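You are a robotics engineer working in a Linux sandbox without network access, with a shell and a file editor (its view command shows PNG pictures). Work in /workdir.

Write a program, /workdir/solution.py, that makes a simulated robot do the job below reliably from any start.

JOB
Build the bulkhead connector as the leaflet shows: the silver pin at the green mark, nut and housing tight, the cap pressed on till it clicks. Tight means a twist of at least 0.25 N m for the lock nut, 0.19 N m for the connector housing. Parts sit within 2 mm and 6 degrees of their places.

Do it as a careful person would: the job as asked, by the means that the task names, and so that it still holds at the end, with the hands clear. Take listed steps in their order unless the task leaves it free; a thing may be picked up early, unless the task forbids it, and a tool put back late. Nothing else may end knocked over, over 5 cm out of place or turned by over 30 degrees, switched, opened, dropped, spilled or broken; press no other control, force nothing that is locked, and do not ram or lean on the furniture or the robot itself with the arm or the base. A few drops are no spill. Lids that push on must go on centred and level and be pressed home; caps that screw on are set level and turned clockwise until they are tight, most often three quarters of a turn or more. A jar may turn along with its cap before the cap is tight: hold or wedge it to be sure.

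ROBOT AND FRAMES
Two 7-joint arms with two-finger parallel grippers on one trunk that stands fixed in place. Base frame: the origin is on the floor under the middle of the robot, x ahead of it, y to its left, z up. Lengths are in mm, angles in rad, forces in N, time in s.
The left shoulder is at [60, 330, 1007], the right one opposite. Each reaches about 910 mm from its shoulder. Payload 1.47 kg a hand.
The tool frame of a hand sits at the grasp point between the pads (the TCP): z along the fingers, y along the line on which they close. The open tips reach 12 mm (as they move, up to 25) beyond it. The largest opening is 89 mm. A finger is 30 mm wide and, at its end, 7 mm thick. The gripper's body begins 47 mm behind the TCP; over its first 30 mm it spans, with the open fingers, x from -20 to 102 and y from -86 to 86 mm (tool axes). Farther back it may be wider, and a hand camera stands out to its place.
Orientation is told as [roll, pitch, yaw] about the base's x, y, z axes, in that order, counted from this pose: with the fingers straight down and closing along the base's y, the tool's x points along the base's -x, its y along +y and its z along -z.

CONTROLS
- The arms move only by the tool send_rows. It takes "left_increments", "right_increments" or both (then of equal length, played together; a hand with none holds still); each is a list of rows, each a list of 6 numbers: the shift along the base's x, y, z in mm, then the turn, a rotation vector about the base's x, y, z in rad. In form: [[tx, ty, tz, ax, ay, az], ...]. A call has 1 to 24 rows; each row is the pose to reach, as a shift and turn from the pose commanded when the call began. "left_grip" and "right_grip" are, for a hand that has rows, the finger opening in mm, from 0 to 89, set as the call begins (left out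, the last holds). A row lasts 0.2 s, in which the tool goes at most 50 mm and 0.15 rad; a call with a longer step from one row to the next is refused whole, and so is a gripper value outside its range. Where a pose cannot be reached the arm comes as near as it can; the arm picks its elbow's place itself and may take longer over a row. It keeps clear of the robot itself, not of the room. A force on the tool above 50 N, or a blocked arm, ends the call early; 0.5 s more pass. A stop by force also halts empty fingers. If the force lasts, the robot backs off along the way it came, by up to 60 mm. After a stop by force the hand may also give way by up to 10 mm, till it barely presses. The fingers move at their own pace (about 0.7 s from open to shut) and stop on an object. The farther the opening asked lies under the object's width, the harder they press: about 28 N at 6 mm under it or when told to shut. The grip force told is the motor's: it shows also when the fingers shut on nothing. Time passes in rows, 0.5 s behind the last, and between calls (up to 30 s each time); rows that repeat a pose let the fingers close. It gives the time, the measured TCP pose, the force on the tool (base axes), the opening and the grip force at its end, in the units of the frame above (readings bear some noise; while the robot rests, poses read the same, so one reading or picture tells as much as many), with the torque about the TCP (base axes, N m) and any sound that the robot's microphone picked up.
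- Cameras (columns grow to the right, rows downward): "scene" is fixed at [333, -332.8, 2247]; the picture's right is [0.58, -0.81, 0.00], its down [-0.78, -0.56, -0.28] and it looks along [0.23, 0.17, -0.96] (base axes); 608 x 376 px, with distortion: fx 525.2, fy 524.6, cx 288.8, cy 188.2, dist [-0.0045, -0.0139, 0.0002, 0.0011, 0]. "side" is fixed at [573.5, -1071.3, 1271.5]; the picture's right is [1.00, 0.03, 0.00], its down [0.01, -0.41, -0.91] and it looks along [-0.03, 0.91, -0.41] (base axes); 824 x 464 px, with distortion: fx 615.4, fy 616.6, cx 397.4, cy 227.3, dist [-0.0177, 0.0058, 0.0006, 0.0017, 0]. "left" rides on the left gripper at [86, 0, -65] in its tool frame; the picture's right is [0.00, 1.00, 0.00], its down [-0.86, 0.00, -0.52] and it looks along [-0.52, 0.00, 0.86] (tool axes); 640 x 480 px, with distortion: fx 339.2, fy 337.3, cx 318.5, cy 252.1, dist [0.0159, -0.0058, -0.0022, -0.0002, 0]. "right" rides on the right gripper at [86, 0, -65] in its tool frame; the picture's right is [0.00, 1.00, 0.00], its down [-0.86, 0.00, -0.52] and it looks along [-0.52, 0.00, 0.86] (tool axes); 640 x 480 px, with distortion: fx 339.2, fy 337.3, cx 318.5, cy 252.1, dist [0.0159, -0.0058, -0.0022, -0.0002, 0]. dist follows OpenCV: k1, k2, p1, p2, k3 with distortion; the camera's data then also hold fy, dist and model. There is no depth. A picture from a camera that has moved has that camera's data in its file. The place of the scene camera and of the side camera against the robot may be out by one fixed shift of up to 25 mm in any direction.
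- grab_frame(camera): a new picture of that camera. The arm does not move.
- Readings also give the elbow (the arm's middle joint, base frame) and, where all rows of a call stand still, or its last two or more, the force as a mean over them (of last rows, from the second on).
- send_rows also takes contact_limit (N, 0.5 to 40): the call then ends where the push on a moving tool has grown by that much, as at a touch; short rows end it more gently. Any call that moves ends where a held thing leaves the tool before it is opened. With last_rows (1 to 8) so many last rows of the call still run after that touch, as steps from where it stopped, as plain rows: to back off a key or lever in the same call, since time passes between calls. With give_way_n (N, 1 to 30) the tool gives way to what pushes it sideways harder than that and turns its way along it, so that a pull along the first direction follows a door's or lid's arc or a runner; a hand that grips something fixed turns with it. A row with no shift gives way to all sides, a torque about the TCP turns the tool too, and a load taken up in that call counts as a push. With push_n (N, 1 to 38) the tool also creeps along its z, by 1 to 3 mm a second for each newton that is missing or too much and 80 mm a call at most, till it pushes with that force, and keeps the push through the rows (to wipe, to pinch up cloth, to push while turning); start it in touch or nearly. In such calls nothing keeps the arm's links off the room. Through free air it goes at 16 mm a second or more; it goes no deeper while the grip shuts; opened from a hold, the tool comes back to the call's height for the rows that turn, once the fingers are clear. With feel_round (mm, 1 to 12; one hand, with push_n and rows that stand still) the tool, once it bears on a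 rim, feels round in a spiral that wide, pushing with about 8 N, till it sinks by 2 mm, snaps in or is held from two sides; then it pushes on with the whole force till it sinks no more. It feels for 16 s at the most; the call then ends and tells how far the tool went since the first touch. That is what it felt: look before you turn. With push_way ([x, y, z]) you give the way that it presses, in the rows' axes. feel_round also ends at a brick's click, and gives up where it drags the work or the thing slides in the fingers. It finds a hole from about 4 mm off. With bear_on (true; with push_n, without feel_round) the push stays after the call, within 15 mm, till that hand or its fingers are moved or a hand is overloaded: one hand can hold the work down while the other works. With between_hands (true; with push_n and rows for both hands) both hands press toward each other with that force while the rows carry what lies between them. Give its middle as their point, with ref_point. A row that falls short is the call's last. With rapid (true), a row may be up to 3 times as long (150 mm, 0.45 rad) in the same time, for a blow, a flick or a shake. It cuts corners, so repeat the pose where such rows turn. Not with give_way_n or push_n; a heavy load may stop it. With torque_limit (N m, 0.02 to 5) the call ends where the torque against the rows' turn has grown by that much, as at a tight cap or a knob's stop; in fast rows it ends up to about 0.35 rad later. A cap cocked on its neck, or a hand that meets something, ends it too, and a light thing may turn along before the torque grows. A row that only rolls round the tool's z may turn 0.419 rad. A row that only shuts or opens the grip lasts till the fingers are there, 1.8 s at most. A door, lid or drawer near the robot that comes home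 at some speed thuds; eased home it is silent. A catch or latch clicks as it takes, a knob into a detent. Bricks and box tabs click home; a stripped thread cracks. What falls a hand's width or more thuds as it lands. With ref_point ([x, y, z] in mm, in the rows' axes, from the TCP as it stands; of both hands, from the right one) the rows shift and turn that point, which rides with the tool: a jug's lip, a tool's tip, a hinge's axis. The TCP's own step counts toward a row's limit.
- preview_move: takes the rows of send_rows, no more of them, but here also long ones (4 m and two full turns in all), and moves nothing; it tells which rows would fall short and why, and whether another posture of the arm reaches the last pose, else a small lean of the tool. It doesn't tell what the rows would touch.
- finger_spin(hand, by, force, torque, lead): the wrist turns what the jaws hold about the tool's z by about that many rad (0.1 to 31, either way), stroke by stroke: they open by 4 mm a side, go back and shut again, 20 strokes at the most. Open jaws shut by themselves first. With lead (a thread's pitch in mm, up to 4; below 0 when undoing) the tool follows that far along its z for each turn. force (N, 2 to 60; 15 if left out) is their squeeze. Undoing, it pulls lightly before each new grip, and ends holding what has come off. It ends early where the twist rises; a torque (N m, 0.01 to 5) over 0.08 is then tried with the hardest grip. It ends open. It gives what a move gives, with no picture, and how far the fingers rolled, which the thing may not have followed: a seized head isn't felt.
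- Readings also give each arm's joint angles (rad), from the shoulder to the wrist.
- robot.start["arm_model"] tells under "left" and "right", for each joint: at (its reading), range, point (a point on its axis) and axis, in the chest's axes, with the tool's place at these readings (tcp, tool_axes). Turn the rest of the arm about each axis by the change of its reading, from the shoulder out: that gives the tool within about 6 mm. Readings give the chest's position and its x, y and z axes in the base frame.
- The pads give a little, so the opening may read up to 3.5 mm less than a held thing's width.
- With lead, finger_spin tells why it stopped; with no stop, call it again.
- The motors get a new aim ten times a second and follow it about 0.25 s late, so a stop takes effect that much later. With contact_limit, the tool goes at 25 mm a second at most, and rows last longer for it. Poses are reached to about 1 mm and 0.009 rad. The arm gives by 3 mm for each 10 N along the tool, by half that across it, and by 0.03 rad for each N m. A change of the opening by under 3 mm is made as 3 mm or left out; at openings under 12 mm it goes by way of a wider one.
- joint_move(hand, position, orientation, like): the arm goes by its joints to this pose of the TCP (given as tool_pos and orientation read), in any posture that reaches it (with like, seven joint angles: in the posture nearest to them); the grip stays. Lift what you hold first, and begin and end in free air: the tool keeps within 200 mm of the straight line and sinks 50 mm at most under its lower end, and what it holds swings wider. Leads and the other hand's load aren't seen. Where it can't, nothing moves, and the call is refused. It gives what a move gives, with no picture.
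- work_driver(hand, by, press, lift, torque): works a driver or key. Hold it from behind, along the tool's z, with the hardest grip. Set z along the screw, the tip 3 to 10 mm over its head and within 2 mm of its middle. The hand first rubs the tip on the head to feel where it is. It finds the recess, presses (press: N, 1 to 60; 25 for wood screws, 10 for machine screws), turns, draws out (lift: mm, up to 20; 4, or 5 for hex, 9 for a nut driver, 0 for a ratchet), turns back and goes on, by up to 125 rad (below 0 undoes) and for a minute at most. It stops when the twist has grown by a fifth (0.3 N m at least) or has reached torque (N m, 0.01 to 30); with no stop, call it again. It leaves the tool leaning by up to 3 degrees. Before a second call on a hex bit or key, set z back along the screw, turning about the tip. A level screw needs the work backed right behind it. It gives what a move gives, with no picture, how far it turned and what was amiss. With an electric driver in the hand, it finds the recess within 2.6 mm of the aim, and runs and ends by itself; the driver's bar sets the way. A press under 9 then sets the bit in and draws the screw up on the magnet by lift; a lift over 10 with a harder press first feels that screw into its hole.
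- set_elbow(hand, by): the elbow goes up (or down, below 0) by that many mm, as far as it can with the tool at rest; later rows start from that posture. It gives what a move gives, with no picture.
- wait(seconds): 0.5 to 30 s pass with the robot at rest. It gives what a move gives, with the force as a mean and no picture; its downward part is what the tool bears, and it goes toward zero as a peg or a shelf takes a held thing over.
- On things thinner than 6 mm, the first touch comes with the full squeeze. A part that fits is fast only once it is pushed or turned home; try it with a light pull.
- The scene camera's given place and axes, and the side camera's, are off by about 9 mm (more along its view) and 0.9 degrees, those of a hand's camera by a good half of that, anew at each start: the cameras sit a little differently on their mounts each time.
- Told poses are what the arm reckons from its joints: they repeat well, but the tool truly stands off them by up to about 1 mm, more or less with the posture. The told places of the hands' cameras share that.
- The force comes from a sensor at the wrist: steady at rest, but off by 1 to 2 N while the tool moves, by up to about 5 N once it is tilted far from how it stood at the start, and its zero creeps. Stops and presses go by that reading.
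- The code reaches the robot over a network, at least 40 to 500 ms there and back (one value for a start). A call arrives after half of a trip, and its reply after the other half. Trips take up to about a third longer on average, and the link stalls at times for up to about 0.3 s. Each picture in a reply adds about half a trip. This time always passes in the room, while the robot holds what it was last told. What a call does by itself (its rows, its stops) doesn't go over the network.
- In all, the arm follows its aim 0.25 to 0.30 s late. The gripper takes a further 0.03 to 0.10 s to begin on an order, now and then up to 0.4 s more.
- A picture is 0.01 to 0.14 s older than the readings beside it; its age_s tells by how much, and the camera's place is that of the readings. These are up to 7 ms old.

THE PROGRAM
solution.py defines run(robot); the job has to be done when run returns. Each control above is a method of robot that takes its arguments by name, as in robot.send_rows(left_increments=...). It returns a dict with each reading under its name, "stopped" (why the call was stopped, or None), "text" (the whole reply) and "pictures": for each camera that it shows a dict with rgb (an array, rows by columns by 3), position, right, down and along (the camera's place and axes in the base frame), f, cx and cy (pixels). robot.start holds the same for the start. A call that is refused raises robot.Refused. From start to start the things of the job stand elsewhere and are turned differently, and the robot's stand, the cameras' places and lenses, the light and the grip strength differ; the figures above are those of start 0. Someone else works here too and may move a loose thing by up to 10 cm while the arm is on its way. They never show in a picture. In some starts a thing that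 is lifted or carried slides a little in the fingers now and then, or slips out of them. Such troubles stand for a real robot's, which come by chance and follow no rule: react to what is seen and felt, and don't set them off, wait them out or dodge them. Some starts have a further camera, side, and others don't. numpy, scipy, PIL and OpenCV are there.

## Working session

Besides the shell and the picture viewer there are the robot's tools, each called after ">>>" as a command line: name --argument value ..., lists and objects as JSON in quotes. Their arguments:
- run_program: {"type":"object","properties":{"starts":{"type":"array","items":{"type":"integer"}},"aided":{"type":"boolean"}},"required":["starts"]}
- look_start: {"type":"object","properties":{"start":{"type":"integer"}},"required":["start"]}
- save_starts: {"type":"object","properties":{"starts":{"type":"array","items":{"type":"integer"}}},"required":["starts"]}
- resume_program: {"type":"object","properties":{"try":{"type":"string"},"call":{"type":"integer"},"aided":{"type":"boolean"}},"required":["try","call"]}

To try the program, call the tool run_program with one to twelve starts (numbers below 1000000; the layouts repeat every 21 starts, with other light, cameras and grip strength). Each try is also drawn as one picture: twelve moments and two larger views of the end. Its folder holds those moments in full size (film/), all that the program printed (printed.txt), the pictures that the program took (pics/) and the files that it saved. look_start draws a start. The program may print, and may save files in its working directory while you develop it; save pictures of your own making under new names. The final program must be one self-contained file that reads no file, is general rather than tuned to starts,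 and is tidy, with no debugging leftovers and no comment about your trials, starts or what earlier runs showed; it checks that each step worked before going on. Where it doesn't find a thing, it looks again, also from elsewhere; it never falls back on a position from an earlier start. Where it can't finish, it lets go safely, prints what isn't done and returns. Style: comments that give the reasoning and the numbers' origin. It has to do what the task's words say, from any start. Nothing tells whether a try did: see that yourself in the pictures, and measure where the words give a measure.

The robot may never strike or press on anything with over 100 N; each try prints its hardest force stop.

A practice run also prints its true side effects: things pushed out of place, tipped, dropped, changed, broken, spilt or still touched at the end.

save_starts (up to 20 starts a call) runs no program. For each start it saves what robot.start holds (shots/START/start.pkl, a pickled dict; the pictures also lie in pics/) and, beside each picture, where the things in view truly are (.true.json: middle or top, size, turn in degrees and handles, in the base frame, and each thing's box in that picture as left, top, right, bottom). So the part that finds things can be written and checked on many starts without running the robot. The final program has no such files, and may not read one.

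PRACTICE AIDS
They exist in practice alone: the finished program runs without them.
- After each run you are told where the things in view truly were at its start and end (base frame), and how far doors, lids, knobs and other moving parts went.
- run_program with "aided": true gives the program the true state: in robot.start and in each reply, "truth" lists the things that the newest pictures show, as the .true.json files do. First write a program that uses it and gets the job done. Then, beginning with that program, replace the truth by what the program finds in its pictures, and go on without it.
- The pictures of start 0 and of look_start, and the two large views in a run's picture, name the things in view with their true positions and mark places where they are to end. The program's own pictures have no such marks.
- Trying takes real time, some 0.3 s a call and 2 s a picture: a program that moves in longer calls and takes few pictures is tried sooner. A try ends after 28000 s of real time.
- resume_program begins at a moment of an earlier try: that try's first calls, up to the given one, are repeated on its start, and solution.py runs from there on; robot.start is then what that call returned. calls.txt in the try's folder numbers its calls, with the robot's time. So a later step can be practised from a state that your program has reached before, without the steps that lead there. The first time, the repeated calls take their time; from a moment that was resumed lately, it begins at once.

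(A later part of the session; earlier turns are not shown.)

```bash
cd /workdir; cat src/i_job.py src/j_run.py
```

```text
# ---------------------------------------------------------------------------------------------
# The job
# ---------------------------------------------------------------------------------------------

HOVER = 12.0  # a part is checked this far above the connector
RELAY = 60.0  # the cost of laying a part on its side again: more than that of any way to stand it up
# Where to try when a part does not go in: along the heading (the direction that the fingers do
# not centre), across it, and turned (degrees).
NUDGES = [(0, 0, 0), (1, 0, 0), (-1, 0, 0), (0, 0, 3), (0, 0, -3), (0, 0.9, 0), (0, -0.9, 0), (2, 0, 0), (-2, 0, 0)]
# A pin that has swung in the fingers misses by much more. Only on the rack is there room to feel that far.
RACK_NUDGES = [(along, 0, 0) for along in sorted(span(-12.5, 12.5, 2.5), key=abs)]


class Job:
    def __init__(self, robot):
        self.bench = Bench(robot)
        self.core = Pose(np.zeros(3), spin(KEY))  # the lower insert's axis and green mark in the shell's frame

    def fitter(self):
        """The arm that inspects, presses and turns. The arms disagree by up to 2 mm, so one does it all."""
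        return self.bench.nearer_arm(self.bench.shell.at)

    # Taking and setting down

    def take(self, grasp):
        arm, part, pose, bench = grasp.arm, grasp.part, grasp.source, self.bench
        over = part.top(pose) - (pose @ grasp.hold).apply(hand_points(grasp.opening))[:, 2].min()
        bench.travel(arm, (pose @ grasp.hold).shifted((over + 22) * UP), grasp.opening)
        if part not in bench.fallen:
            pose = bench.resight(part, arm.look())
        if pose is None:
            raise Missed(f"the {part.name} is not where it was")
        goal = pose @ grasp.hold
        arm.glide(goal.shifted((over + 6) * UP))
        if part is GASKET or part in PINS and pose.tilt > ON_ITS_SIDE:
            # So thin a thing is squeezed out again unless the fingertips bear on what it lies on.
            arm.lower(goal.shifted(-3 * UP), 4, step=1)
            arm.follow([arm.tool.shifted(-UP)] * 2)
        else:
            arm.lower(goal, 5, step=2.5)
        if arm.tool.at[2] > goal.at[2] + (5 if part in bench.fallen else 3):
            raise Missed(f"the fingers touched something on their way to the {part.name}")
        arm.grip(part.width - part.squeeze)
        if part is SEAL:  # rubber takes a moment to settle between the pads
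            arm.follow([arm.tool] * 3)
        # The pads give by up to 3.5 mm, and they may have caught a pin by its collar.
        widest = (2 * part.radius if part in PINS else part.width) + 3
        if not (arm.gripping and part.width - 5.5 <= arm.opening <= widest):
            arm.grip(grasp.opening)
            raise Missed(f"the fingers did not close on the {part.name}")
        held = arm.tool.inverse() @ pose
        held.at[1] = grasp.hold.inverse().at[1]  # the fingers have pushed it into their middle
        arm.held = part, held
        del bench.lying[part]
        return pose

    def check_in_hand(self, arm, view):
        """Measure how the part sits in the fingers now; it may have slid between the pads."""
        part, held = arm.held
        if part in PINS:  # the camera sees a pin nearly end on, and it mirrors what is around it
            return
        # The soft seal is an oval while it is held.
        squash = Pose(np.zeros(3), np.diag([1, min((arm.opening + 0.8) / part.width, 1) if part is SEAL else 1, 1]))
        believed, frame = view.tool @ squash @ held, spin(view.tool.yaw)
        pivot = held.inverse().apply([0, 0, tip_reach(part.width) - 4])
        loose = 4 if part is GASKET else 0.3  # held by its wall, it can sag and swing
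        slack = (2, 0.2, 2, loose, 1.5, 2 if part.period else loose)
        slides = [nudged(believed, np.array([x, 0, z, 0, pitch, 0]), frame, pivot)
                  for x, z, pitch in lattice(span(-9, 9, 1.5), span(-max(part.slide, 10), 5, 1.5), span(-12, 12, 4))]
        slid = best_pose(view, part.shape, [believed] + slides, width=0.9)
        (pose, support), (other, more) = (fit([view], part.shape, start, slack, frame, pivot, reaches=(3, 2, 1.5))
                                          for start in (believed, slid))
        if more > support + 0.08:
            pose, support = other, more
        seen = view.tool.inverse() @ pose
        seen = Pose(seen.at, rot(rotvec(seen.axes)))
        # One picture is good to about 3 mm in depth and 4 degrees; within that the grip is the better guide.
        if support > 0.3 and (part is GASKET or seen.distance_to(held) > 3.5 or seen.angle_to(held) > 4.5):
            arm.held = part, seen

    def feel_in(self, arm, goal, within, nudges):
        """Lower the held part onto a pose, trying beside it if it stops more than so far above."""
        part, held = arm.held
        for along, across, turn in nudges:
            if turn and not part.period:
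                continue
            tool = Pose(goal.at + spin(arm.tool.yaw) @ [along, across, 0], spin(turn) @ goal.axes) @ held.inverse()
            arm.rise(3 * bool(along or across or turn))
            arm.glide(Pose(np.r_[tool.at[:2], arm.tool.at[2]], tool.axes))
            arm.lower(tool, 6)
            self.bench.check_hold(arm)
            if arm.tool.at[2] < tool.at[2] + within:
                arm.grip(part.width + 10)
                arm.held = None
                return True
        return False

    def insert(self, arm, seat):
        """Bring the held part to its seat (in the shell's frame, at bench height). True if it went in."""
        part, bench = arm.held[0], self.bench

        def hovering():
            return (bench.shell @ seat).shifted((bench.built + HOVER + part.slide) * UP) @ arm.held[1].inverse()

        for _ in range(1 if part in PINS else 2):  # each miss swings a pin further round in the fingers
            bench.travel(arm, hovering())
            for _ in range(3):
                view = arm.look()
                self.check_in_hand(arm, view)
                bench.anchor(view, arm)
                if arm.tool.distance_to(hovering()) < 3 and arm.tool.angle_to(hovering()) < 2.5:
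                    break
                bench.travel(arm, hovering())
            fingers = arm.held[1].inverse().apply(hand_points(round(arm.opening)))[:, 2].min()
            low = max(part.rest - 1.5, part.floor - fingers)
            if self.feel_in(arm, (bench.shell @ seat).shifted(low * UP), 3 if part in PINS else 4, NUDGES):
                return True
        return False

    def set_down(self, arm, pose):
        """Put the held part down on the mat, or stand a pin in the rack."""
        part, bench = arm.held[0], self.bench
        racked = part in PINS and pose.at[2] > BENCH + 2 and pose.tilt < 1
        bench.travel(arm, pose.shifted((45 if racked else 20) * UP) @ arm.held[1].inverse())
        if not racked:
            self.feel_in(arm, pose.shifted(-6 * UP), np.inf, NUDGES[:1])
        elif not self.feel_in(arm, pose.shifted(9 * UP), 6, RACK_NUDGES):
            self.let_go(arm)

    def let_go(self, arm):
        """Put the held part on a free spot of the mat, just as it hangs."""
        part, pose = arm.held[0], arm.tool @ arm.held[1]
        self.set_down(arm, part.resting(self.bench.free_spots(part, pose.at)[0], pose.axes))

    def drag(self, part):
        """Draw a part that cannot be gripped out into the open. True if there was a way to try it."""
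        bench, source = self.bench, self.bench.lying[part]
        ways = drags(bench.arms, part, source, bench.blocks(but=part)) if source.tilt > ON_ITS_SIDE else ()
        drag = min(ways, key=lambda way: way.cost, default=None)
        if drag:
            arm, start = drag.arm, source @ drag.hold
            bench.travel(arm, start.shifted(20 * UP), 0)
            arm.lower(start.shifted(-4 * UP), 3, step=1)
            shift = drag.target.at - source.at
            arm.follow([arm.tool.shifted(share * shift) for share in span(0, 1, 0.05)], push_n=5, push_way=[0, 0, -1])
            arm.rise(70)
        return bool(drag)

    def stopovers(self, part, source):
        """Poses in which to put a part down, the most useful first: cost, pose, step it may be turned by."""
        bench = self.bench
        spots = list(enumerate(bench.free_spots(part, source.at)))

        def tilted(tilt):
            return rot(np.radians(tilt - source.tilt) * unit(np.cross(UP, source.axes[:, 2]))) @ source.axes

        if part not in PINS:  # let go at up to 32 degrees, even the housing rocks onto its base
            for tilt, (rank, spot) in itertools.product((0, 20, 32) if source.tilt > ON_ITS_SIDE else (0,), spots):
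                yield 10 + tilt + rank / 5, part.resting(spot, tilted(tilt)), 1
        elif source.tilt < ON_ITS_SIDE or lies_flat(source):
            for slot in bench.free_slots():
                yield 10, Pose(slot, tilted(0)), 1
        if source.tilt > ON_ITS_SIDE:  # it may have to be laid another way round before it can be stood up
            for (rank, spot), heading in itertools.product(spots, range(0, 360, 30)):
                axes = spin(heading - heading_of(source.axes[:, 2])) @ tilted(90)
                yield RELAY + 2 * rank, part.resting(spot, axes), 360

    def way_home(self, grasps, part, seat):
        """The best of these grasps for putting a part on the connector, or None."""
        if part in PINS:  # the pin must be well in its hole before the fingers come down to the others
            grasps = [grasp for grasp in grasps if grasp.lowest > part.floor - part.mouth + 8]
        goal = (self.bench.shell @ seat).shifted(max(part.rest, part.floor - part.bite) * UP)
        return easiest(grasps, goal, part.period, self.bench.blocks(but=part, connector=False))

    def cost_onward(self, part, pose, seat):
        """What it will cost to go on from a stopover."""
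        bench, blocks = self.bench, self.bench.blocks(but=part)
        if pose.tilt < ON_ITS_SIDE and part in bench.fallen:
            return 0
        grasps = clear_grasps(bench.arms, part, pose, blocks)
        if pose.tilt < ON_ITS_SIDE:
            home = self.way_home(grasps, part, seat)
            return min(home.cost if home else np.inf, 15 + grasps[0].cost if grasps else np.inf)
        handy = [grasp for grasp in grasps if grasp.source is pose and grasp.cost < 7]
        stands = itertools.takewhile(lambda stop: stop[0] < RELAY, self.stopovers(part, pose))
        way = next(filter(None, (easiest(handy, stand, 1, blocks) for _, stand, _ in stands)), None)
        if way is None and part in PINS:
            way = self.way_home(handy, part, seat)
        return way.cost if way else 100  # laid in the open, it can at least be taken again

    def plan(self, part, seat, failed):
        """A grasp and True for the way to the connector, or else one that leaves the part better placed."""
        bench, source, blocks = self.bench, self.bench.lying[part], self.bench.blocks(but=part)
        grasps, fallen = clear_grasps(bench.arms, part, source, blocks, failed), part in bench.fallen
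        best = direct = self.way_home(grasps, part, seat) if not fallen or part in PINS and lies_flat(source) else None
        least = best.cost + 20 * fallen if best else np.inf  # a fallen pin is better stood in the rack first
        for cost, pose, period in self.stopovers(part, source):
            grasp = easiest(grasps, pose, period, blocks) if cost < least else None
            if grasp and cost + grasp.cost < least:
                cost += grasp.cost + self.cost_onward(part, grasp.target, seat)
                if cost < least:
                    best, least = grasp, cost
        return best, best is direct

    def mount(self, part, seat):
        """Fetch a part and put it on the connector. Gives the arm that did it."""
        bench, failed, trust = self.bench, [], True
        for _ in range(15):
            grasp, home = self.plan(part, seat, failed)
            if grasp is None:  # one that seemed to stand may in truth be propped on something
                if not ((self.drag(part) or trust) and bench.seek(part, bench.lying[part].at, trust=False)):
                    raise Stuck(f"there is no clear way to take the {part.name}")
                trust = False
                continue
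            arm, trust, done = grasp.arm, True, False
            try:
                source = self.take(grasp)
                done = home and self.insert(arm, Pose(seat.at, bench.shell.axes.T @ grasp.target.axes))
                if not done:
                    self.set_down(arm, source if home else grasp.target)
            except Missed as trouble:
                print(f"{trouble}; looking again")
                trust = not failed
                failed.append(grasp.source @ grasp.hold)
            last = arm.tool.at
            at_connector = np.hypot(*(last - bench.shell.at)[:2]) < 60
            if at_connector:
                bench.built = max(bench.built, part.rest + part.height)
            if done:
                return arm
            arm.rise(70)
            if not bench.seek(part, last, trust):
                if at_connector:  # it may have dropped into its place; the step's own check will tell
                    return arm
                raise Stuck(f"the {part.name} is lost")
        raise Stuck(f"the {part.name} could not be fitted")

    def inspect(self, part, seat):
        """Where a part really sits on the connector, in the shell's frame, or None if it is not there."""
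        bench = self.bench
        view = bench.look_at(bench.shell.at + (part.rest + part.height) * UP, 160, self.fitter, lean=20)
        bench.anchor(view, self.fitter)
        expected = (bench.shell @ seat).shifted(part.rest * UP)
        if part in (NUT, RING):  # what they sit on stands out above them
            view = view.without(bench.shell.apply(circle(24, bench.built)[:, :3]))
        pose = best_pose(view, part.shape, [expected.shifted(up * UP) for up in span(0, 30, 1.5)])
        pose, support = fit([view], part.shape, pose, (0.4, 0.4, 4, 2, 2, 3 if part.period else 0.01))
        return bench.shell.inverse() @ pose if support > 0.4 else None

    def upright(self, heading, tips, opening):
        """The tool straight down over the connector, its fingertips at this height."""
        place = self.bench.shell.at + (tips + tip_reach(opening)) * UP
        return Pose(place, hand_axes(self.fitter.outward(place) + heading, 0))

    def press(self, part, force, heading=0.0):
        """Press a part down with the fingertips. Gives how far it still stands above its rest."""
        bench, arm = self.bench, self.fitter
        opening = 0 if part in (LOWER, CAP) else 2 * part.radius - (4 if part is GASKET else 6)
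        top = part.rest + part.height
        bench.travel(arm, self.upright(heading, bench.built + 30, opening), opening)
        arm.lower(self.upright(heading, top - 2, opening), 5, step=2.5)
        arm.follow([arm.tool] * 8, push_n=force)
        above = arm.tool.at[2] - self.upright(heading, top, opening).at[2]
        # The arm's aim has sunk by 0.7 mm a newton. Spread fingers open, lest they take the part along.
        arm.glide(arm.tool.shifted((bench.built + 20 - top + 0.7 * force) * UP), opening=1.15 * opening)
        return above

    def tighten(self, part, tips, needed):
        """Screw a part down, fingertips at this height, until it bears the needed twist. Gives the turns."""
        bench, arm = self.bench, self.fitter
        opening, stroke = part.width + 14, 2 * ROLL - 20
        start = self.upright(ROLL, tips, part.width)
        bench.travel(arm, start.shifted((bench.built + 30 - tips) * UP), opening)
        arm.glide(start.shifted((part.rest + part.height + 5 - tips) * UP))
        if not arm.lower(start, 6, step=4):
            raise Stuck(f"the fingers cannot get round the {part.name}")
        for strokes in range(12):  # it takes four turns at most, that is seven strokes
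            zero, peak, angle = arm.twist, 0.0, 0.0
            arm.grip(part.width - 12)
            while angle < stroke - 5 and peak < 1.2 * needed:
                # Rows of 0.1 rad: the twist then overshoots no further than the pads would slip anyway.
                rows = [Pose(arm.tool.at - THREAD * turn / 360 * UP, spin(-turn) @ arm.tool.axes)
                        for turn in span(0, stroke - angle, 5.7)[1:]]
                if not arm.follow(rows, torque_limit=0.22):
                    peak = self.bear(arm, 1.55 * needed + zero) - zero
                angle = start.yaw - arm.tool.yaw
            arm.grip(opening)
            if peak >= 1.2 * needed:
                arm.rise(bench.built + 14 - tips)
                return (strokes * stroke + angle) / 360
            # The part has drawn the hand aside, so the first move misses by that much. A grip off
            # the middle would lever the shell out of its pocket.
            arm.glide(start)
            arm.glide(start)
        raise Stuck(f"the {part.name} does not get tight")

    def bear(self, arm, twist):
        """Turn on in small steps, reading the twist at rest, until it reaches this. Gives the highest."""
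        peak = -np.inf
        for _ in range(10):
            arm.follow([Pose(arm.tool.at, spin(-1.7) @ arm.tool.axes)] * 3)
            peak = max(peak, arm.twist)
            if peak > twist:
                break
        return peak

    # The steps of the leaflet

    def fit_part(self, part, seat=Pose(np.zeros(3))):
        """Mount a part and see that it sits; one that seems to hang too high is pressed home."""
        self.mount(part, seat)
        felt_home = False
        for heading in (0, 90, 45, None):
            pose = self.inspect(part, seat)
            if pose and (felt_home or pose.at[2] < part.rest + 2.5 and pose.tilt < 7):
                return pose
            felt_home = heading is not None and self.press(part, 10, heading) < 1.5
        raise Stuck(f"the {part.name} does not sit in its place")

    def gasket(self):
        """Dropped over the barrel, it tends to hang on the thread; it is pressed down all round."""
        self.mount(GASKET, Pose(np.zeros(3)))
        heights = [np.inf]
        for heading in (90, 0, 45, -45, 90, 0):
            heights.append(self.press(GASKET, 10, heading))
            if max(heights[-2:]) < 2:
                return
        raise Stuck("the gasket does not lie flat on the flange")

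    def screw_on(self, part, tips, needed, home):
        """Set a threaded part on, tighten it, and see that it has run all the way down."""
        self.fit_part(part)
        travel = THREAD * self.tighten(part, tips, needed)
        self.bench.built = max(self.bench.built - travel, home + part.height, 45)
        if part.rest - travel > home + 1:
            raise Stuck(f"the {part.name} has jammed on its thread")

    def nut(self):
        self.screw_on(NUT, 30.2, 0.25, 28)

    def lower_insert(self):
        pose = self.fit_part(LOWER, self.core)
        self.core = Pose(np.r_[pose.at[:2], 0], spin(pose.yaw))

    def hole(self, number):
        """A hole of the lower insert in the shell's frame; number 0 is at the green mark."""
        return self.core @ Pose(PITCH_CIRCLE * level(60 * number), spin(60 * number))

    def read_holes(self, arm, pins):
        """What stands in each hole, seen from above; if not so many pins, it looks again otherwise."""
        bench = self.bench
        for turn, lean in ((0, 28), (50, 28), (-50, 22)):
            view = bench.look_at(bench.shell.at + EARTH.mouth * UP, 150, arm, turn, lean)
            bench.anchor(view, arm)
            found = [pin_in(view, (bench.shell @ self.hole(number)).apply(EARTH.mouth * UP)) for number in range(6)]
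            if found[0] == EARTH.name and found.count(None) == 6 - pins:
                break
        return found

    def pins(self):
        bench, found = self.bench, [None] * 6
        for count, pin in enumerate(PINS, 1):
            for _ in range(3):
                # The holes nearest the robot come first, where they hide least from the camera.
                number = next(number for number in (0, 5, 4, 3, 1, 2) if not found[number])
                now = self.read_holes(self.mount(pin, self.hole(number)), count)
                if now[0] == EARTH.name and now.count(None) == 6 - count:
                    found = now
                    break
                if pin is EARTH and pin.name in now:  # in the wrong hole: it is drawn out again
                    bench.lying[pin] = (bench.shell @ self.hole(now.index(pin.name))).shifted(pin.rest * UP)
                    bench.built = pin.mouth
                elif not bench.seek(pin, bench.shell.at):
                    break
            if found.count(None) != 6 - count:
                raise Stuck(f"a {pin.name} is not in its hole")

    def seal(self):
        self.fit_part(SEAL, self.core)

    def upper_insert(self):
        self.fit_part(UPPER, self.core)

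    def housing(self):
        self.screw_on(HOUSING, 55, 0.19, 38)

    def ring(self):
        self.fit_part(RING)

    def cap(self):
        for arm in self.bench.arms:
            arm.heard_snap = False
        self.fit_part(CAP)
        for force in (20, 28, 36):
            self.press(CAP, force)
            if any(arm.heard_snap for arm in self.bench.arms):
                return
        raise Stuck("the cap does not click")


def run(robot):
    job = Job(robot)
    steps = [("finding the parts", job.bench.survey), ("gasket", job.gasket), ("lock nut", job.nut),
             ("lower insert", job.lower_insert), ("pins", job.pins), ("seal disc", job.seal),
             ("upper insert", job.upper_insert), ("housing", job.housing), ("coding ring", job.ring),
             ("cap", job.cap)]
    try:
        while steps:
            steps[0][1]()
            steps.pop(0)
    except (Stuck, robot.Refused) as trouble:
        print(f"Stopped: {trouble}. Not done: {', '.join(name for name, _ in steps)}.")
    for arm in job.bench.arms:
        with contextlib.suppress(Stuck, Missed, robot.Refused):
            if arm.held:
                job.let_go(arm)
            elif arm.grip_force > 5:
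                arm.grip(arm.opening + 12)
        with contextlib.suppress(robot.Refused):
            job.bench.park(arm)
```

```bash
cd /workdir; cat dev/x_near.py; cat dev/z_debug.py; cat dev/build.sh dev/resume.sh; echo ----; tail -40 runs/049_start133/log.txt; tail -8 runs/049_start133/calls.txt; cat runs/049_start133/printed.txt | tail
```

```text
_DROP = {}
@_wrap(Bench, 'travel')
def _(old, s, arm, goal, opening=None):
    if not _DROP:
        _DROP['rng'] = np.random.default_rng(int(abs(s.arms[0].robot.start['left_tool_pos'][0]) * 1e4) + 1); _DROP['todo'] = list(_WHICH)
    rng = _DROP['rng']
    if arm.held and arm.held[0] in _DROP['todo'] and _sys._getframe(2).f_code.co_name == 'insert':
        part = arm.held[0]; _DROP['todo'].remove(part)
        height = max(s.safe_height(arm, arm.tool.toward(goal, sh)) for sh in span(0, 1, .05)); arm.rise(height - arm.tool.at[2])
        g = Pose(np.r_[goal.at[:2], max(goal.at[2], height)], goal.axes); off = rng.uniform(0, 28); a = arm.tool; back = unit(a.at - g.at)
        arm.glide(g.shifted((off + 12) * back)); v = 2 + off / 4
        arm.follow([g.shifted(max(off + 12 - v * k, 0) * back) for k in (1, 2, 3)], arm.opening + 12)
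        arm.held = None
        raise Missed(f'FORCED {part.name} {off:.0f}')
    return old(s, arm, goal, opening)
_WHICH = (GASKET, NUT, LOWER)
def _exp(s):
    b = s.bench; rng = np.random.default_rng(int(abs(b.arms[0].robot.start['left_tool_pos'][0]) * 1e4))
    for part, step in ((GASKET, _gasket), (NUT, Job.nut), (LOWER, Job.lower_insert)):
        n0 = _N[1]; r = 'ok'
        try: step(s)
        except Stuck as e:
            r = e
            for a in b.arms:
                if a.held: s.let_go(a)
        b.look_at(b.shell.at + 45 * UP, 170, lean=20)
        _log('X', part.name, r, 'calls', _N[1] - n0, 'view', _N[0], [(np.array(t['centre']) - b.shell.at, t['tilt'], t['yaw']) for t in _T['now'] if t['name'] == _NAMES[part]])
        if r != 'ok': break
    raise Stuck('done')
_gasket = Job.gasket; Job.gasket = _exp


# ---- debug tail ----
import pickle as _pk, sys as _sys, time as _time, traceback as _tb
np.set_printoptions(precision=1, suppress=True, linewidth=200)
_LOG = open('log.txt', 'w'); _N = [0, 0]; _T = {}
_NAMES = {GASKET: 'flange gasket', NUT: 'lock nut', LOWER: 'lower insert', SEAL: 'seal disc', UPPER: 'upper insert', HOUSING: 'connector housing', RING: 'coding ring', CAP: 'dust cap', EARTH: 'earth pin', **{p: 'contact pin' for p in GOLD}}
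def _log(*a):
    print(*a, file=_LOG); _LOG.flush()
_print = print
def print(*a, **k):
    if 'file' not in k: _log('PRINT', *a)
    _print(*a, **k)
def _notes(r):
    return [l[:200].replace('the force on the tool changed by as much as was asked; the commanded pose now lies on the row','F').split(chr(39)+'s line')[0] for l in r['text'].split('\n') if l and not l.startswith(('left_', 'right_', 'chest', 'time:', 'stops so far')) and 'joints allow' not in l]
def _wrap(cls, name):
    def deco(f):
        old = getattr(cls, name); setattr(cls, name, lambda *a, **k: f(old, *a, **k))
    return deco
def _ps(p):
    return 'None' if p is None else '%s yaw %.1f tilt %.1f' % (p.at, p.yaw, p.tilt)
def _truth(part, pose):
    c = pose.apply([0, 0, part.height / 2]); ts = [t for t in _T.get('now', []) if t['name'] == _NAMES[part]]
    if not ts: return 'no truth'
    t = min(ts, key=lambda t: np.linalg.norm(c - t['centre']))
    if part is LOWER: c = pose.apply([0, 1, part.height / 2])
    return 'err %s dyaw %.1f truetilt %s' % (c - t['centre'], wrap(pose.yaw - t['yaw'], part.period) if part.period else 0, t['tilt'])
@_wrap(Arm, 'look')
def _(old, s):
    r = s.robot.grab_frame(camera=s.side); _N[0] += 1; _N[1] += 1
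    _T['now'] = r.get('truth', []); who = _sys._getframe(2).f_code.co_name
    d = dict(pictures=r['pictures'], truth=_T['now'], mount=(s.mount.at, s.mount.axes), state={k: v for k, v in s.reply.items() if k not in ('pictures', 'arm_model')},
             held=s.held and (s.held[0].name, s.held[1].at, s.held[1].axes))
    b = _T['job'].bench
    d['bench'] = {k: (getattr(b, k).at, getattr(b, k).axes) for k in ('fixture', 'shell', 'rack') if getattr(b, k)}; d['lying'] = [(p.name, q.at, q.axes) for p, q in b.lying.items()]; d['stand'] = b.stand and (b.stand.at, b.stand.axes); d['built'] = b.built; d['core'] = (_T['job'].core.at, _T['job'].core.axes)
    name = 'v%03d_%s_%s' % (_N[0], _T.get('step', ''), who); _pk.dump(d, open(name + '.pkl', 'wb')); _log('  look', name, 'call', _N[1])
    return View(r['pictures'][s.side], s)
@_wrap(Arm, 'follow')
def _(old, s, poses, opening=None, **k):
    ok = old(s, poses, opening, **k); _N[1] += (len(poses) + 21) // 22
    who = _sys._getframe(2).f_code.co_name; e = s.tool.at - poses[-1].at
    if who != 'glide' or not ok or _notes(s.reply) or np.linalg.norm(e) > 2:
        _log('    %s %s t%.0f n%d' % (s.side[0], who, s.reply['time'], len(poses)), s.tool.at, 'e', e, 'h%.0f' % s.tool.yaw, 'F', s.force, 'Mz', s.twist, 'w', s.opening, s.grip_force, _notes(s.reply) or '')
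    return ok
@_wrap(Arm, 'unwind')
def _(old, s):
    r = old(s); _N[1] += 1; _log("  unwind", r, s.side, s.tool.at, s.joints, _notes(s.reply) or ""); return r
@_wrap(Bench, 'calibrate')
def _(old, s, arm):
    old(s, arm); _log('  calib', arm.side, arm.mount.at - CAMERA.at, np.degrees(rotvec(arm.mount.axes @ CAMERA.axes.T)).round(2).tolist(), _ps(s.fixture))
@_wrap(Bench, 'anchor')
def _(old, s, view, arm):
    old(s, view, arm); t = [(t['centre'][:2], t['yaw']) for t in _T['now'] if t['name'] == 'connector shell']
    _log('  anchor', _ps(s.fixture), '| shell', _ps(s.fixture.inverse() @ s.shell), t, _T['fits'][-2:])
_fit = fit
def fit(*a, **k):
    r = _fit(*a, **k); _T.setdefault('fits', []).append(round(float(r[1]), 2)); return r
@_wrap(Job, 'take')
def _(old, s, grasp):
    src = s.bench.lying[grasp.part]; t = src @ grasp.hold; u = grasp.target @ grasp.hold; ln = lambda t: np.degrees(np.arcsin(t.axes[2, 0]))
    _log(' take', grasp.part.name, grasp.arm.side, 'h%.0f lean %.0f -> h%.0f lean %.0f gap %.0f' % (t.yaw, ln(t), u.yaw, ln(u), grasp.gap), _ps(src), 'to', grasp.target.at, 'cost %.1f' % grasp.cost, 'spare %.0f %.0f' % (grasp.arm.spare(t), grasp.arm.spare(u)))
    return old(s, grasp)
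@_wrap(Bench, 'resight')
def _(old, s, part, view):
    p = old(s, part, view); _log('  resight', _ps(p), _T['fits'][-1:], _truth(part, p) if p else ''); return p
@_wrap(Job, 'read_holes')
def _(old, s, arm, n):
    r = old(s, arm, n); _log('  holes', r); return r
@_wrap(Bench, 'seek')
def _(old, s, part, last, trust=True):
    t0 = _time.process_time(); r = old(s, part, last, trust); p = s.lying.get(part)
    _log('  SEEK', part.name, 'trust', trust, r, 'fallen', part in s.fallen, _ps(p), 'axis h%.0f' % heading_of(p.axes[:, 2]) if p else '', _truth(part, p) if p else '', 'cpu %.0f' % (_time.process_time() - t0)); return r
_ff = find_fallen
def find_fallen(ev, part, near=None):
    r = _ff(ev, part, near); _log('  find_fallen %.2f' % r[0], len(ev), part.middle(r[1]), 'tilt %.0f' % r[1].tilt); return r
@_wrap(Job, 'set_down')
def _(old, s, arm, pose):
    _log('  set_down', _ps(pose)); return old(s, arm, pose)
@_wrap(Job, 'check_in_hand')
def _(old, s, arm, view):
    part, a = arm.held; old(s, arm, view); b = arm.held[1]; F = spin(view.tool.yaw); A, B = view.tool @ a, view.tool @ b
    _log('  inhand', part.name, 'moved', (B.at - A.at) @ F, np.degrees(rotvec(B.axes @ A.axes.T)) @ F, _T['fits'][-2:], '| before', _truth(part, A), '| after', _truth(part, B))
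@_wrap(Job, 'inspect')
def _(old, s, part, seat):
    height = part.rest; p = old(s, part, seat); _log('  inspect', part.name, 'want', height, _ps(p), _T['fits'][-1:], _truth(part, s.bench.shell @ (p or seat.shifted(height * UP)))); return p
@_wrap(Job, 'press')
def _(old, s, *a):
    r = old(s, *a); _log('  press', a[0].name, a[1:], 'above %.1f' % r); return r
@_wrap(Job, '__init__')
def _(old, s, robot):
    old(s, robot); _T['job'] = s
def _step(cls, n):
    @_wrap(cls, n)
    def _(old, s, *a):
        _T['step'] = n; _log('STEP', n, 'call', _N[1], 'cpu %.0f' % _time.process_time())
        if n == _STOP_AT: raise Stuck('debug stop')
        return old(s, *a)
_STOP_AT = None
_step(Bench, 'survey')
for _n in ('gasket', 'nut', 'lower_insert', 'pins', 'seal', 'upper_insert', 'housing', 'ring', 'cap'): _step(Job, _n)
_run = run
def run(robot):
    try: _run(robot)
    except Exception: _log(_tb.format_exc()); raise
    _log('END call', _N[1], 'cpu %.0f' % _time.process_time())
#!/bin/bash
# build.sh [final|STOP_AT]
cd /workdir
cat src/[a-y]_*.py > solution.py
if [ "$1" != final ]; then
  if [ -n "$1" ]; then sed "s/^_STOP_AT = None/_STOP_AT = '$1'/" dev/z_debug.py >> solution.py; else cat dev/z_debug.py >> solution.py; fi
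fi
python -m py_compile solution.py && wc -l solution.py
#!/bin/bash
# resume.sh RUN VIEWNUMBER 'python statements using job, b'
cd /workdir; dev/build.sh >/dev/null; cat dev/x_resume.py >> solution.py
cat >> solution.py <<EOF
def run(robot):
    job = _restore(robot, '$1', $2); b = job.bench
    try:
        $3
    except Stuck as e: print('Stuck', e)
EOF
python - <<EOF
import pickle,glob
d=pickle.load(open(sorted(glob.glob('runs/$1/v*.pkl'))[$2-1],'rb')); t=d['state']['time']
L=[l.split() for l in open('runs/$1/calls.txt')]
print('resume call',next(l for l in L if float(l[1])>=t-.06 and l[3]=='grab_frame'))
EOF
----
    l tighten t456 n39 [665.5  50.3 790.2] e [0.6 1.  0.2] h-125 F [1.2 0.8 0.1] Mz 0.04 w 57.6 20.6 
    l grip t457 n1 [665.1  49.7 790.4] e [-0.4 -0.6  0.2] h-125 F [-0.2 -0.4 -0.1] Mz -0.01 w 71.3 0.0 
    l grip t470 n1 [665.2  49.3 791.4] e [0.2 0.  0.1] h95 F [-0.8 -0.5  0. ] Mz -0.01 w 57.2 21.1 
    l tighten t480 n39 [665.1  50.1 790.4] e [-0.1  0.8  0.2] h-125 F [0.  0.2 0.3] Mz 0.0 w 57.2 21.0 
    l grip t481 n1 [665.1  49.3 790.7] e [ 0.  -0.8  0.3] h-125 F [-0.4 -0.6  0.1] Mz -0.01 w 71.3 0.2 
    l grip t494 n1 [664.8  50.  792.4] e [-0.4 -0.5  1.1] h95 F [-1.  -0.1  0.2] Mz -0.01 w 57.6 21.2 
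    l tighten t504 n39 [664.9  49.8 791.2] e [ 0.1 -0.2  0. ] h-125 F [-0.9  0.7  3.3] Mz 0.01 w 57.6 20.8 
    l grip t505 n1 [664.5  49.9 790.4] e [-0.4  0.1 -0.8] h-125 F [-0.2 -0.2  0.1] Mz -0.01 w 71.6 0.1 
    l grip t518 n1 [665.5  48.4 792. ] e [0.1 0.1 0.4] h95 F [-0.6 -0.5  0.6] Mz -0.01 w 57.6 20.8 
    l tighten t527 n39 [666.   50.8 790.7] e [ 0.5  2.4 -0.1] h-125 F [0.8 2.1 0.6] Mz 0.02 w 57.6 21.2 
    l grip t528 n1 [665.3  48.6 790.4] e [-0.7 -2.2 -0.3] h-125 F [-0.3 -0.5  0. ] Mz -0.02 w 71.3 0.0 
    l grip t542 n1 [664.9  49.9 791.3] e [0.  0.1 0.1] h95 F [-0.3 -0.1 -0.3] Mz 0.0 w 57.2 20.7 
    l tighten t547 n39 [665.4  49.7 790.9] e [ 0.5 -0.2  0.8] h-29 F [-0.4 -0.1  0.2] Mz 0.01 w 57.2 20.7 ['stopped in row 22 (left hand): the torque grew by the amount asked; the commanded pose is now the measured one']
    l bear t549 n3 [665.4  49.7 790.9] e [0. 0. 0.] h-30 F [-0.4  0.2  0. ] Mz 0.23 w 57.2 21.0 
    l bear t550 n3 [665.4  49.7 790.9] e [0. 0. 0.] h-31 F [-0.1 -0.7  0. ] Mz 0.31 w 57.2 21.5 
    l bear t551 n3 [665.4  49.7 790.9] e [0. 0. 0.] h-33 F [-0.4 -0.7  0. ] Mz 0.36 w 57.2 21.0 
    l bear t552 n3 [665.5  49.6 790.9] e [ 0.1 -0.1  0. ] h-35 F [ 0.1 -0.6  0.1] Mz 0.38 w 57.2 20.4 
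    l grip t553 n1 [665.5  49.6 790.8] e [ 0.   0.  -0.1] h-35 F [ 0.1 -0.1  0.1] Mz -0.01 w 71.6 0.1 
  look v045_nut_look_at call 233
X lock nut ok calls 121 view 45 [(array([-0.1,  0.5, 32. ]), 0, -18.0)]
STEP lower_insert call 233 cpu 36
 take lower insert left h4 lean 25 -> h44 lean 25 gap 7 [849.2 380.  740. ] yaw 129.5 tilt 0.0 to [600. 375. 740.] cost 1.0 spare 36 259
  look v046_lower_insert_take call 235
  resight [847.4 379.8 740. ] yaw 129.7 tilt 0.0 [0.94] err [ 0.6 -0.9  0.5] dyaw -0.3 truetilt 0
    l lower t566 n7 [841.1 379.5 785.9] e [-0.2  0.3  0.2] h5 F [-0.3 -0.6 -0.1] Mz 0.03 w 55.4 0.1 
    l grip t568 n1 [841.  379.6 785.7] e [-0.1  0.1 -0.2] h5 F [-0.3 -0.6  0.1] Mz 0.03 w 42.1 20.4 
  set_down [600. 375. 740.] yaw 169.5 tilt 0.0
    l lower t579 n18 [595.2 370.  785.8] e [-0.3 -0.5  6.1] h45 F [-0.2 -0.3  0.2] Mz -0.02 w 42.1 20.7 ['stopped in row 18 (left hand): F']
    l grip t580 n1 [595.1 370.  785.8] e [-0.1  0.   0. ] h45 F [-0.2 -0.5  0.1] Mz 0.0 w 52.6 0.1 
  look v047_lower_insert_look_at call 247
  SEEK lower insert trust True True fallen False [601.1 375.4 740. ] yaw 169.4 tilt 0.0 axis h-32 err [1.9 0.4 0.5] dyaw -0.6 truetilt 0 cpu 0
 take lower insert left h-56 lean 19 -> h45 lean 19 gap 7 [601.1 375.4 740. ] yaw 169.4 tilt 0.0 to [665.1  49.5 768. ] cost 1.8 spare 218 82
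  look v048_lower_insert_take call 249
  resight [599.8 375.3 740. ] yaw 169.8 tilt 0.0 [0.92] err [0.6 0.3 0.5] dyaw -0.2 truetilt 0
    l lower t593 n7 [595.9 380.4 785.5] e [-0.2 -0.2  0.3] h-55 F [ 0.2 -0.7  0.2] Mz 0.01 w 56.2 0.2 
    l grip t594 n1 [595.9 380.4 785.4] e [ 0.   0.  -0.1] h-56 F [ 0.2 -0.6  0.1] Mz 0.0 w 41.8 20.5 
    l glide t600 n22 [637.9 164.7 842.4] e [-17.7  93.5   0. ] h15 F [-0.3  0.   0.1] Mz -0.02 w 35.6 0.1 ['stopped in row 14 (left hand): the held thing left the tool; the commanded pose is now the measured one']
PRINT Stopped: row 1 steps farther than a row can; nothing moved. Not done: gasket, lock nut, lower insert, pins, seal disc, upper insert, housing, coding ring, cap.
  set_down [580. 150. 740.] yaw -119.6 tilt 0.1
END call 257 cpu 37
249 590.8 s send_rows
250 592.9 s send_rows
251 594.5 s send_rows
252 596.5 s send_rows
253 599.8 s send_rows
254 602.1 s send_rows
255 605.8 s send_rows
256 607.1 s send_rows
FORCED gasket 25; looking again
FORCED lock nut 25; looking again
Stopped: row 1 steps farther than a row can; nothing moved. Not done: gasket, lock nut, lower insert, pins, seal disc, upper insert, housing, coding ring, cap.
```

```bash
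cd /workdir; grep -E "SEEK|find_fallen|^ take |set_down|PRINT|resight|holes|STEP|^X|inspect|press" runs/049_start139/log.txt | sed -n '/STEP lower/,$p' | cut -c1-230; echo; grep -E "SEEK|find_fallen|^ take |set_down|PRINT|resight|holes|STEP|^X|inspect|press" runs/049_start137/log.txt | sed -n '/STEP lower/,$p' | cut -c1-230
```

```text
STEP lower_insert call 249 cpu 45
 take lower insert right h54 lean 19 -> h-35 lean 19 gap 7 [ 574.3 -208.1  740. ] yaw -0.8 tilt 0.0 to [664.5 -49.7 768. ] cost 1.1 spare 257 96
  resight [ 573.9 -209.2  740. ] yaw -0.7 tilt 0.0 [0.98] err [-0.1 -0.2  0.5] dyaw 0.3 truetilt 0
PRINT FORCED lower insert 25; looking again
  find_fallen 3.74 4 [ 656.4 -149.8  757.5] tilt 174
  find_fallen 7.83 8 [ 656.2 -150.2  756.5] tilt 173
  SEEK lower insert trust True True fallen True [ 656.5 -148.4  771.9] yaw 104.0 tilt 173.5 axis h-98 err [ 0.2  1.1 -1.5] dyaw 41.0 truetilt 174 cpu 8
  find_fallen 4.03 4 [ 659.4 -140.3  755. ] tilt 178
  find_fallen 8.13 8 [ 659.1 -140.2  754.4] tilt 1
  SEEK lower insert trust False True fallen True [ 659.4 -140.4  769.9] yaw 124.0 tilt 178.8 axis h155 err [-0.   1.3 -1.6] dyaw 61.0 truetilt 180 cpu 8
  find_fallen 4.01 4 [ 680.4 -147.5  755.2] tilt 0
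  find_fallen 8.17 8 [ 680.  -147.5  754. ] tilt 179
  SEEK lower insert trust False True fallen True [ 680.1 -147.5  769.5] yaw -170.4 tilt 179.3 axis h-153 err [-1.2  1.4 -2. ] dyaw 129.6 truetilt 180 cpu 8
  find_fallen 4.14 4 [ 722.8 -141.7  755.3] tilt 179
  find_fallen 9.13 8 [ 722.2 -142.1  755. ] tilt 1
  SEEK lower insert trust False True fallen True [ 722.5 -142.   770.5] yaw 130.4 tilt 178.9 axis h-149 err [ 0.   1.5 -1. ] dyaw 70.4 truetilt 180 cpu 8
  find_fallen 3.80 4 [ 739.  -123.9  756.2] tilt 3
  find_fallen 8.05 8 [ 738.  -123.8  754.8] tilt 1
  SEEK lower insert trust False True fallen True [ 738.2 -123.9  770.3] yaw -35.9 tilt 179.5 axis h156 err [-1.5  0.4 -1.2] dyaw -95.9 truetilt 180 cpu 8
  find_fallen 4.18 4 [ 730.3 -130.1  755.7] tilt 178
  find_fallen 8.82 8 [ 730.  -130.3  754.4] tilt 180
  SEEK lower insert trust False True fallen True [ 729.9 -130.4  769.9] yaw -10.6 tilt 179.5 axis h25 err [-1.1 -0.3 -1.7] dyaw -58.6 truetilt 180 cpu 8
  find_fallen 4.06 4 [ 713.5 -149.3  755.1] tilt 180
  find_fallen 8.94 8 [ 712.7 -149.   754. ] tilt 180
  SEEK lower insert trust False True fallen True [ 712.8 -149.   769.5] yaw 29.4 tilt 179.7 axis h164 err [-0.8  0.1 -2. ] dyaw -17.6 truetilt 180 cpu 8
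  find_fallen 4.16 4 [ 759.9 -179.5  755.5] tilt 2
  find_fallen 9.50 8 [ 759.2 -179.7  754.6] tilt 0
  SEEK lower insert trust False True fallen True [ 759.2 -179.6  770.1] yaw -15.5 tilt 179.6 axis h-81 err [-1.1  0.3 -1.4] dyaw -63.5 truetilt 180 cpu 8
  find_fallen 4.08 4 [ 764.9 -204.8  756. ] tilt 3
  find_fallen 9.57 8 [ 764.6 -204.7  754.4] tilt 179
  SEEK lower insert trust False True fallen True [ 764.6 -204.5  769.9] yaw 11.4 tilt 179.4 axis h-68 err [-0.2  0.3 -1.6] dyaw -36.6 truetilt 180 cpu 8
 take lower insert right h-95 lean -37 -> h60 lean 45 gap 4 [ 764.6 -204.5  769.9] yaw 11.4 tilt 179.4 to [ 620.  -390.5  760.8] cost 22.9 spare 34 22
  set_down [ 620.  -390.5  760.8] yaw 180.0 tilt 90.0
  find_fallen 2.66 4 [ 619.  -375.   760.7] tilt 89
  find_fallen 8.05 8 [ 618.8 -375.7  760.8] tilt 90
  SEEK lower insert trust True True fallen True [ 618.6 -391.2  760.9] yaw 179.5 tilt 90.3 axis h89 err [ 0.2  0.3 -0.4] dyaw 0.5 truetilt 90 cpu 7
 take lower insert right h-91 lean 31 -> h-48 lean -39 gap 7 [ 618.6 -391.2  760.9] yaw 179.5 tilt 90.3 to [ 579.9 -405.3  747.2] cost 2.3 spare 157 51
  set_down [ 579.9 -405.3  747.2] yaw -174.6 tilt 20.0
  SEEK lower insert trust True True fallen False [ 575.  -397.6  740. ] yaw -170.6 tilt 0.0 axis h-18 err [0.2 0.4 0.5] dyaw 0.4 truetilt 0 cpu 1
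 take lower insert right h-56 lean 19 -> h25 lean 19 gap 7 [ 575.  -397.6  740. ] yaw -170.6 tilt 0.0 to [664.5 -49.7 768. ] cost 0.5 spare 257 141
  resight [ 574.2 -397.5  740. ] yaw -170.6 tilt 0.0 [0.98] err [-0.6  0.5  0.5] dyaw 0.4 truetilt 0
  inspect lower insert want 24 [-0.6 -0.2 24.2] yaw -91.2 tilt 1.6 [0.97] err [-0.9 -0.5  0.7] dyaw 0.1 truetilt 0
X lower insert ok calls 341 view 148 [(array([ 1.7,  0.5, 39. ]), 0, -92.0)]
PRINT Stopped: done. Not done: gasket, lock nut, lower insert, pins, seal disc, upper insert, housing, coding ring, cap.

STEP lower_insert call 266 cpu 45
 take lower insert left h-20 lean 25 -> h-55 lean 25 gap 7 [798.3  46.5 740. ] yaw -54.5 tilt 0.0 to [664.7   1.2 768. ] cost 0.8 spare 36 128
  resight [796.   45.9 740. ] yaw -54.5 tilt 0.0 [1.0] err [-1.2  0.5  0.5] dyaw 0.5 truetilt 0
PRINT FORCED lower insert 2; looking again
  find_fallen 0.93 4 [670.2  -0.2 773.1] tilt 14
  find_fallen 1.99 8 [672.7   1.9 773.4] tilt 168
  SEEK lower insert trust True True fallen True [675.8   1.9 758.2] yaw -103.1 tilt 11.6 axis h-180 err [ 10.7   2.7 -22.4] dyaw -22.1 truetilt 50 cpu 8
  find_fallen 0.07 4 [663.7 169.8 762.5] tilt 99
  SEEK lower insert trust False False fallen False None   cpu 8
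X lower insert there is no clear way to take the lower insert calls 73 view 81 [(array([-1.7, -2.2, 56. ]), 50, -81.0)]
PRINT Stopped: done. Not done: gasket, lock nut, lower insert, pins, seal disc, upper insert, housing, coding ring, cap.
```

```bash
cd /workdir; cat dev/vm.py dev/ex24.py dev/ex17.py dev/x_slip.py dev/x_resume.py dev/sub.py
```

```text
"""vm.py run pattern... : montage of saved views (cropped), with the held part's believed outline"""
import sys; sys.path.insert(0,'/workdir/dev')
from off import *
PARTS={p.name:p for p in LOOSE+PINS}
if __name__=='__main__':
    a=sys.argv[1:]; full='-f' in a; a=[x for x in a if x!='-f']
    fs=[]
    for x in a:
        r,p=x.split('/'); fs+=sorted(glob.glob(f'/workdir/runs/{r}*/v*{p}*.pkl'))
    ims=[]
    for f in fs[:24]:
        v=view(f); im=255*(np.clip(v.rgb,0,255)/255)**.8
        ims.append(label(im if full else im[100:460,120:520],f.split('/')[-2]+'\n'+os.path.basename(f)[:-4]))
    show(ims,3 if full else 5)
import sys; sys.path.insert(0,'/workdir/dev')
from world import *
def restore(run,n):
    fs=sorted(glob.glob(f'/workdir/runs/{run}/v*.pkl')); d=pickle.load(open(fs[n-1],'rb')); job=Job(Rob); b=job.bench
    for k,v in d['bench'].items(): setattr(b,k,Pose(*v))
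    b.built=d['built']; job.core=Pose(*d['core']); b.stand=Pose(*d['stand']); gold=list(GOLD)
    for nm,at,ax in d['lying']: b.lying[gold.pop() if nm=='gold pin' else next(p for p in LOOSE+PINS if p.name==nm)]=Pose(at,ax)
    return job,b
if __name__=='__main__':
    job,b=restore('045_start113',82); p=EARTH; b.fallen.add(p); print(b.lying[p].at,b.free_slots(),b.rack.at,b.rack.yaw)
    blocks=b.blocks(but=p)
    for cost,pose,period in job.stopovers(p,b.lying[p]):
        if cost!=RELAY: continue
        onward=clear_grasps(b.arms,p,pose,blocks); handy=[g for g in onward if g.source is pose and g.cost<7]
        stands=[s for s in job.stopovers(p,pose) if s[0]<RELAY]
        w=easiest(handy,stands[0][1],1,blocks); w2=easiest(onward,stands[0][1],1,blocks)
        print(round(heading_of(pose.axes[:,2])),len(onward),len(handy),len(stands),w and desc(w,pose),w2 and (w2.cost,desc(w2,pose)))
import sys; sys.path.insert(0,'/workdir/dev')
from off import *
from multiprocessing import Pool
P={p.name:p for p in LOOSE+PINS}
def case(r,k):
    d=pickle.load(open(f'{r}/drop{k}.pkl','rb')); g=lambda n:[view(f) for f in sorted(glob.glob(f'{r}/v*_d{k}{n}_*.pkl'))]
    ref,now,close=g('ref'),g('now'),g('close'); part=P[d['part']]
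    b=Bench.__new__(Bench); B=close[0].r['bench']; b.fixture,b.shell,b.rack=(Pose(*B[n]) for n in('fixture','shell','rack')); b.stand=Pose(*d['stand']); b.built=45
    b.lying={replace(P[n]):Pose(a,x) for n,a,x in d['lying']}
    old=min([t for v in ref for t in v.r['truth'] if t['name']==d['truth']['name'] and all(np.linalg.norm(p.middle(q)-t['centre'])>6 for p,q in b.lying.items())] ,key=lambda t:t['tilt'])
    return d,part,b,ref,now,close,Pose(np.array(old['centre'])-part.height/2*UP)
def draw(v,im,part,pose,c,half):
    c=v.project(c[None])[0]; sc=128/half; M=np.array([[sc,0,sc*(half-c[0])],[0,sc,sc*(half-c[1])]])
    o=np.clip(cv2.warpAffine(im,M,(256,256)),0,255).astype(np.uint8)
    if o.ndim==2: o=np.dstack([o]*3)
    if pose:
      for z,col in ((0,(255,0,255)),(part.height,(0,255,0))):
        rr=[t[1] for t in part.shape.tubes if t[2]<=z<=t[3]+1][-1]
        for q in v.project(pose.apply(circle(rr,z)[:,:3])): cv2.circle(o,tuple(np.round(M[:,:2]@q+M[:,2]).astype(int)),1,col,-1)
    return o
def job(a):
    d,part,b,ref,now,close,old=case(*a); t=d['truth']; c=np.array(t['centre']); t0=time.time()
    ev=[Evidence(v,part,old.apply(part.skin),u) for v,u in zip(now,ref)]
    s1,p1=find_fallen(ev,part); t1=time.time()
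    doubt=filling(b.blocks())
    ev2=ev+[Evidence(v,part,doubt) for v in close]
    s2,p2=find_fallen(ev2,part,part.middle(p1)); p2=right_way_up(ev2,part,p2)
    f=lambda s,p:'%.2f %s tilt %3.0f h %4.0f'%(s,(part.middle(p)-c).round(1),p.tilt,heading_of(p.axes[:,2]))
    txt=f"{a[0][9:]} {a[1]} {part.name[:6]} tilt {t['tilt']} | {f(s1,p1)} | {f(s2,p2)} | {t1-t0:.1f} {time.time()-t1:.1f}s"
    e=max(ev,key=lambda e:-np.linalg.norm(e.view.project(c[None])[0]-[320,240]))
    return txt,[label(draw(e.view,127*(e.inside+1),part,p1,c,50),f'{a[0][14:]} {a[1]}'),draw(close[0],127*(ev2[len(ev)].inside+1),part,None,c,100),draw(close[0],close[0].rgb,part,p2,c,100)]
def cases():
    out=[]
    for r in sorted(glob.glob('runs/029*')):
        for k in range(9):
            t=pickle.load(open(f'{r}/drop{k}.pkl','rb'))['truth']
            if t['tilt']>=4 or t['centre'][2]>=790: out.append((r,k))
    return out
if __name__=='__main__':
    res=Pool(2).map(job,cases())
    for t,_ in res: print(t)
    show([i for _,ims in res for i in ims],9,.62)

_DROP = {}
@_wrap(Bench, 'travel')
def _(old, s, arm, goal, opening=None):
    if not _DROP:
        rng = _DROP['rng'] = np.random.default_rng(int(abs(s.arms[0].robot.start['left_tool_pos'][0]) * 1e4) + _SEED)
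        _DROP['todo'] = list(_WHICH(rng))
    rng = _DROP['rng']
    if arm.held and arm.held[0] in _DROP['todo'] and _sys._getframe(2).f_code.co_name == 'insert':
        part = arm.held[0]; _DROP['todo'].remove(part)
        height = max(s.safe_height(arm, arm.tool.toward(goal, sh)) for sh in span(0, 1, .05)); share = 0
        if rng.random() < (.15 if part in PINS else .45):
            h = (height - arm.tool.at[2]) * rng.uniform(.6, 1); arm.rise(h - 8)
            arm.follow([arm.tool.shifted(z * UP) for z in (4, 7, 8, 8)], arm.opening + 12)
        else:
            arm.rise(height - arm.tool.at[2]); g = Pose(np.r_[goal.at[:2], max(goal.at[2], height)], goal.axes); share = rng.uniform(.1, 1.05); a = arm.tool; n = int(a.distance_to(g) / 22 + abs(a.yaw - g.yaw) / 7) + 2
            rows = [a.toward(g, x) for x in span(0, 1, 1 / n)[1:]]; cut = max(int(share * len(rows)), 1); rows += rows[-1:] * 4
            arm.follow(rows[:cut]); arm.follow(rows[cut:cut + 3] + rows[cut:cut + 3][-1:], arm.opening + 12)
        arm.held = None
        raise Missed(f'FORCED {part.name} {share:.1f}')
    return old(s, arm, goal, opening)
_SEED = 0
def _WHICH(rng):
    return [GASKET, LOWER, PINS[rng.integers(3)], PINS[3 + rng.integers(3)], HOUSING, [NUT, SEAL, UPPER, RING, CAP][rng.integers(5)]]

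import glob as _glob, types as _types
def _restore(robot, rundir, number):
    fs = sorted(_glob.glob(f'/workdir/runs/{rundir}/v*.pkl')); ds = [_pk.load(open(f, 'rb')) for f in fs[:number]]; d = ds[-1]
    job = Job(robot); b = job.bench; arms = {a.side: a for a in b.arms}
    for x in ds: arms[list(x['pictures'])[0]].mount = Pose(*x['mount'])
    for k, v in d['bench'].items(): setattr(b, k, Pose(*v))
    b.built = d['built']; job.core = Pose(*d['core'])
    def lying(x):
        if 'lying' not in x:
            out = {}
            for t in [t for y in ds[:4] for t in y['truth']]:
                for p in LOOSE + PINS:
                    c = np.array(t.get('centre', [0, 0, 0]))
                    if _NAMES[p] == t['name'] and p not in out and all(np.hypot(*(q.at - c)[:2]) > 5 for q in out.values()): out[p] = Pose(c - p.height / 2 * UP, spin(t['yaw'] if p.period else 0))
            return out
        out = {}; gold = GOLD[5 - sum(n == 'gold pin' for n, *_ in x['lying']):]
        for n, at, ax in x['lying']: out[gold.pop(0) if n == 'gold pin' else next(p for p in LOOSE + PINS if p.name == n)] = Pose(at, ax)
        return out
    first = next(x for f, x in zip(fs, ds) if 'survey' not in f)
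    b.lying = lying(first); b.stand = Pose(b.lying[GASKET].at, b.fixture.axes); built, b.built = b.built, 45; b.first_parts = b.skins(); b.built = built; b.lying = lying(d)
    for x in ds[:4]:
        h = list(x['pictures'])[0]; st = x['state']; a = arms[h]; keep = a.tool, a.opening
        a.tool = Pose(np.array(st[h + '_tool_pos']), Rotation.from_euler('xyz', st[h + '_orientation']).as_matrix() @ READ_AXES); a.opening = st[h + '_grip_width']
        b.first_views.append(View(x['pictures'][h], a)); a.tool, a.opening = keep
    return job
def sub(f,a,b,n=1):
    s=open('/workdir/src/'+f).read(); assert s.count(a)==n,(f,a,s.count(a)); open('/workdir/src/'+f,'w').write(s.replace(a,b))
def between(f,a,b,new):
    s=open('/workdir/src/'+f).read(); i=s.index(a); j=s.index(b,i) if b else len(s); open('/workdir/src/'+f,'w').write(s[:i]+new+s[j:])
```

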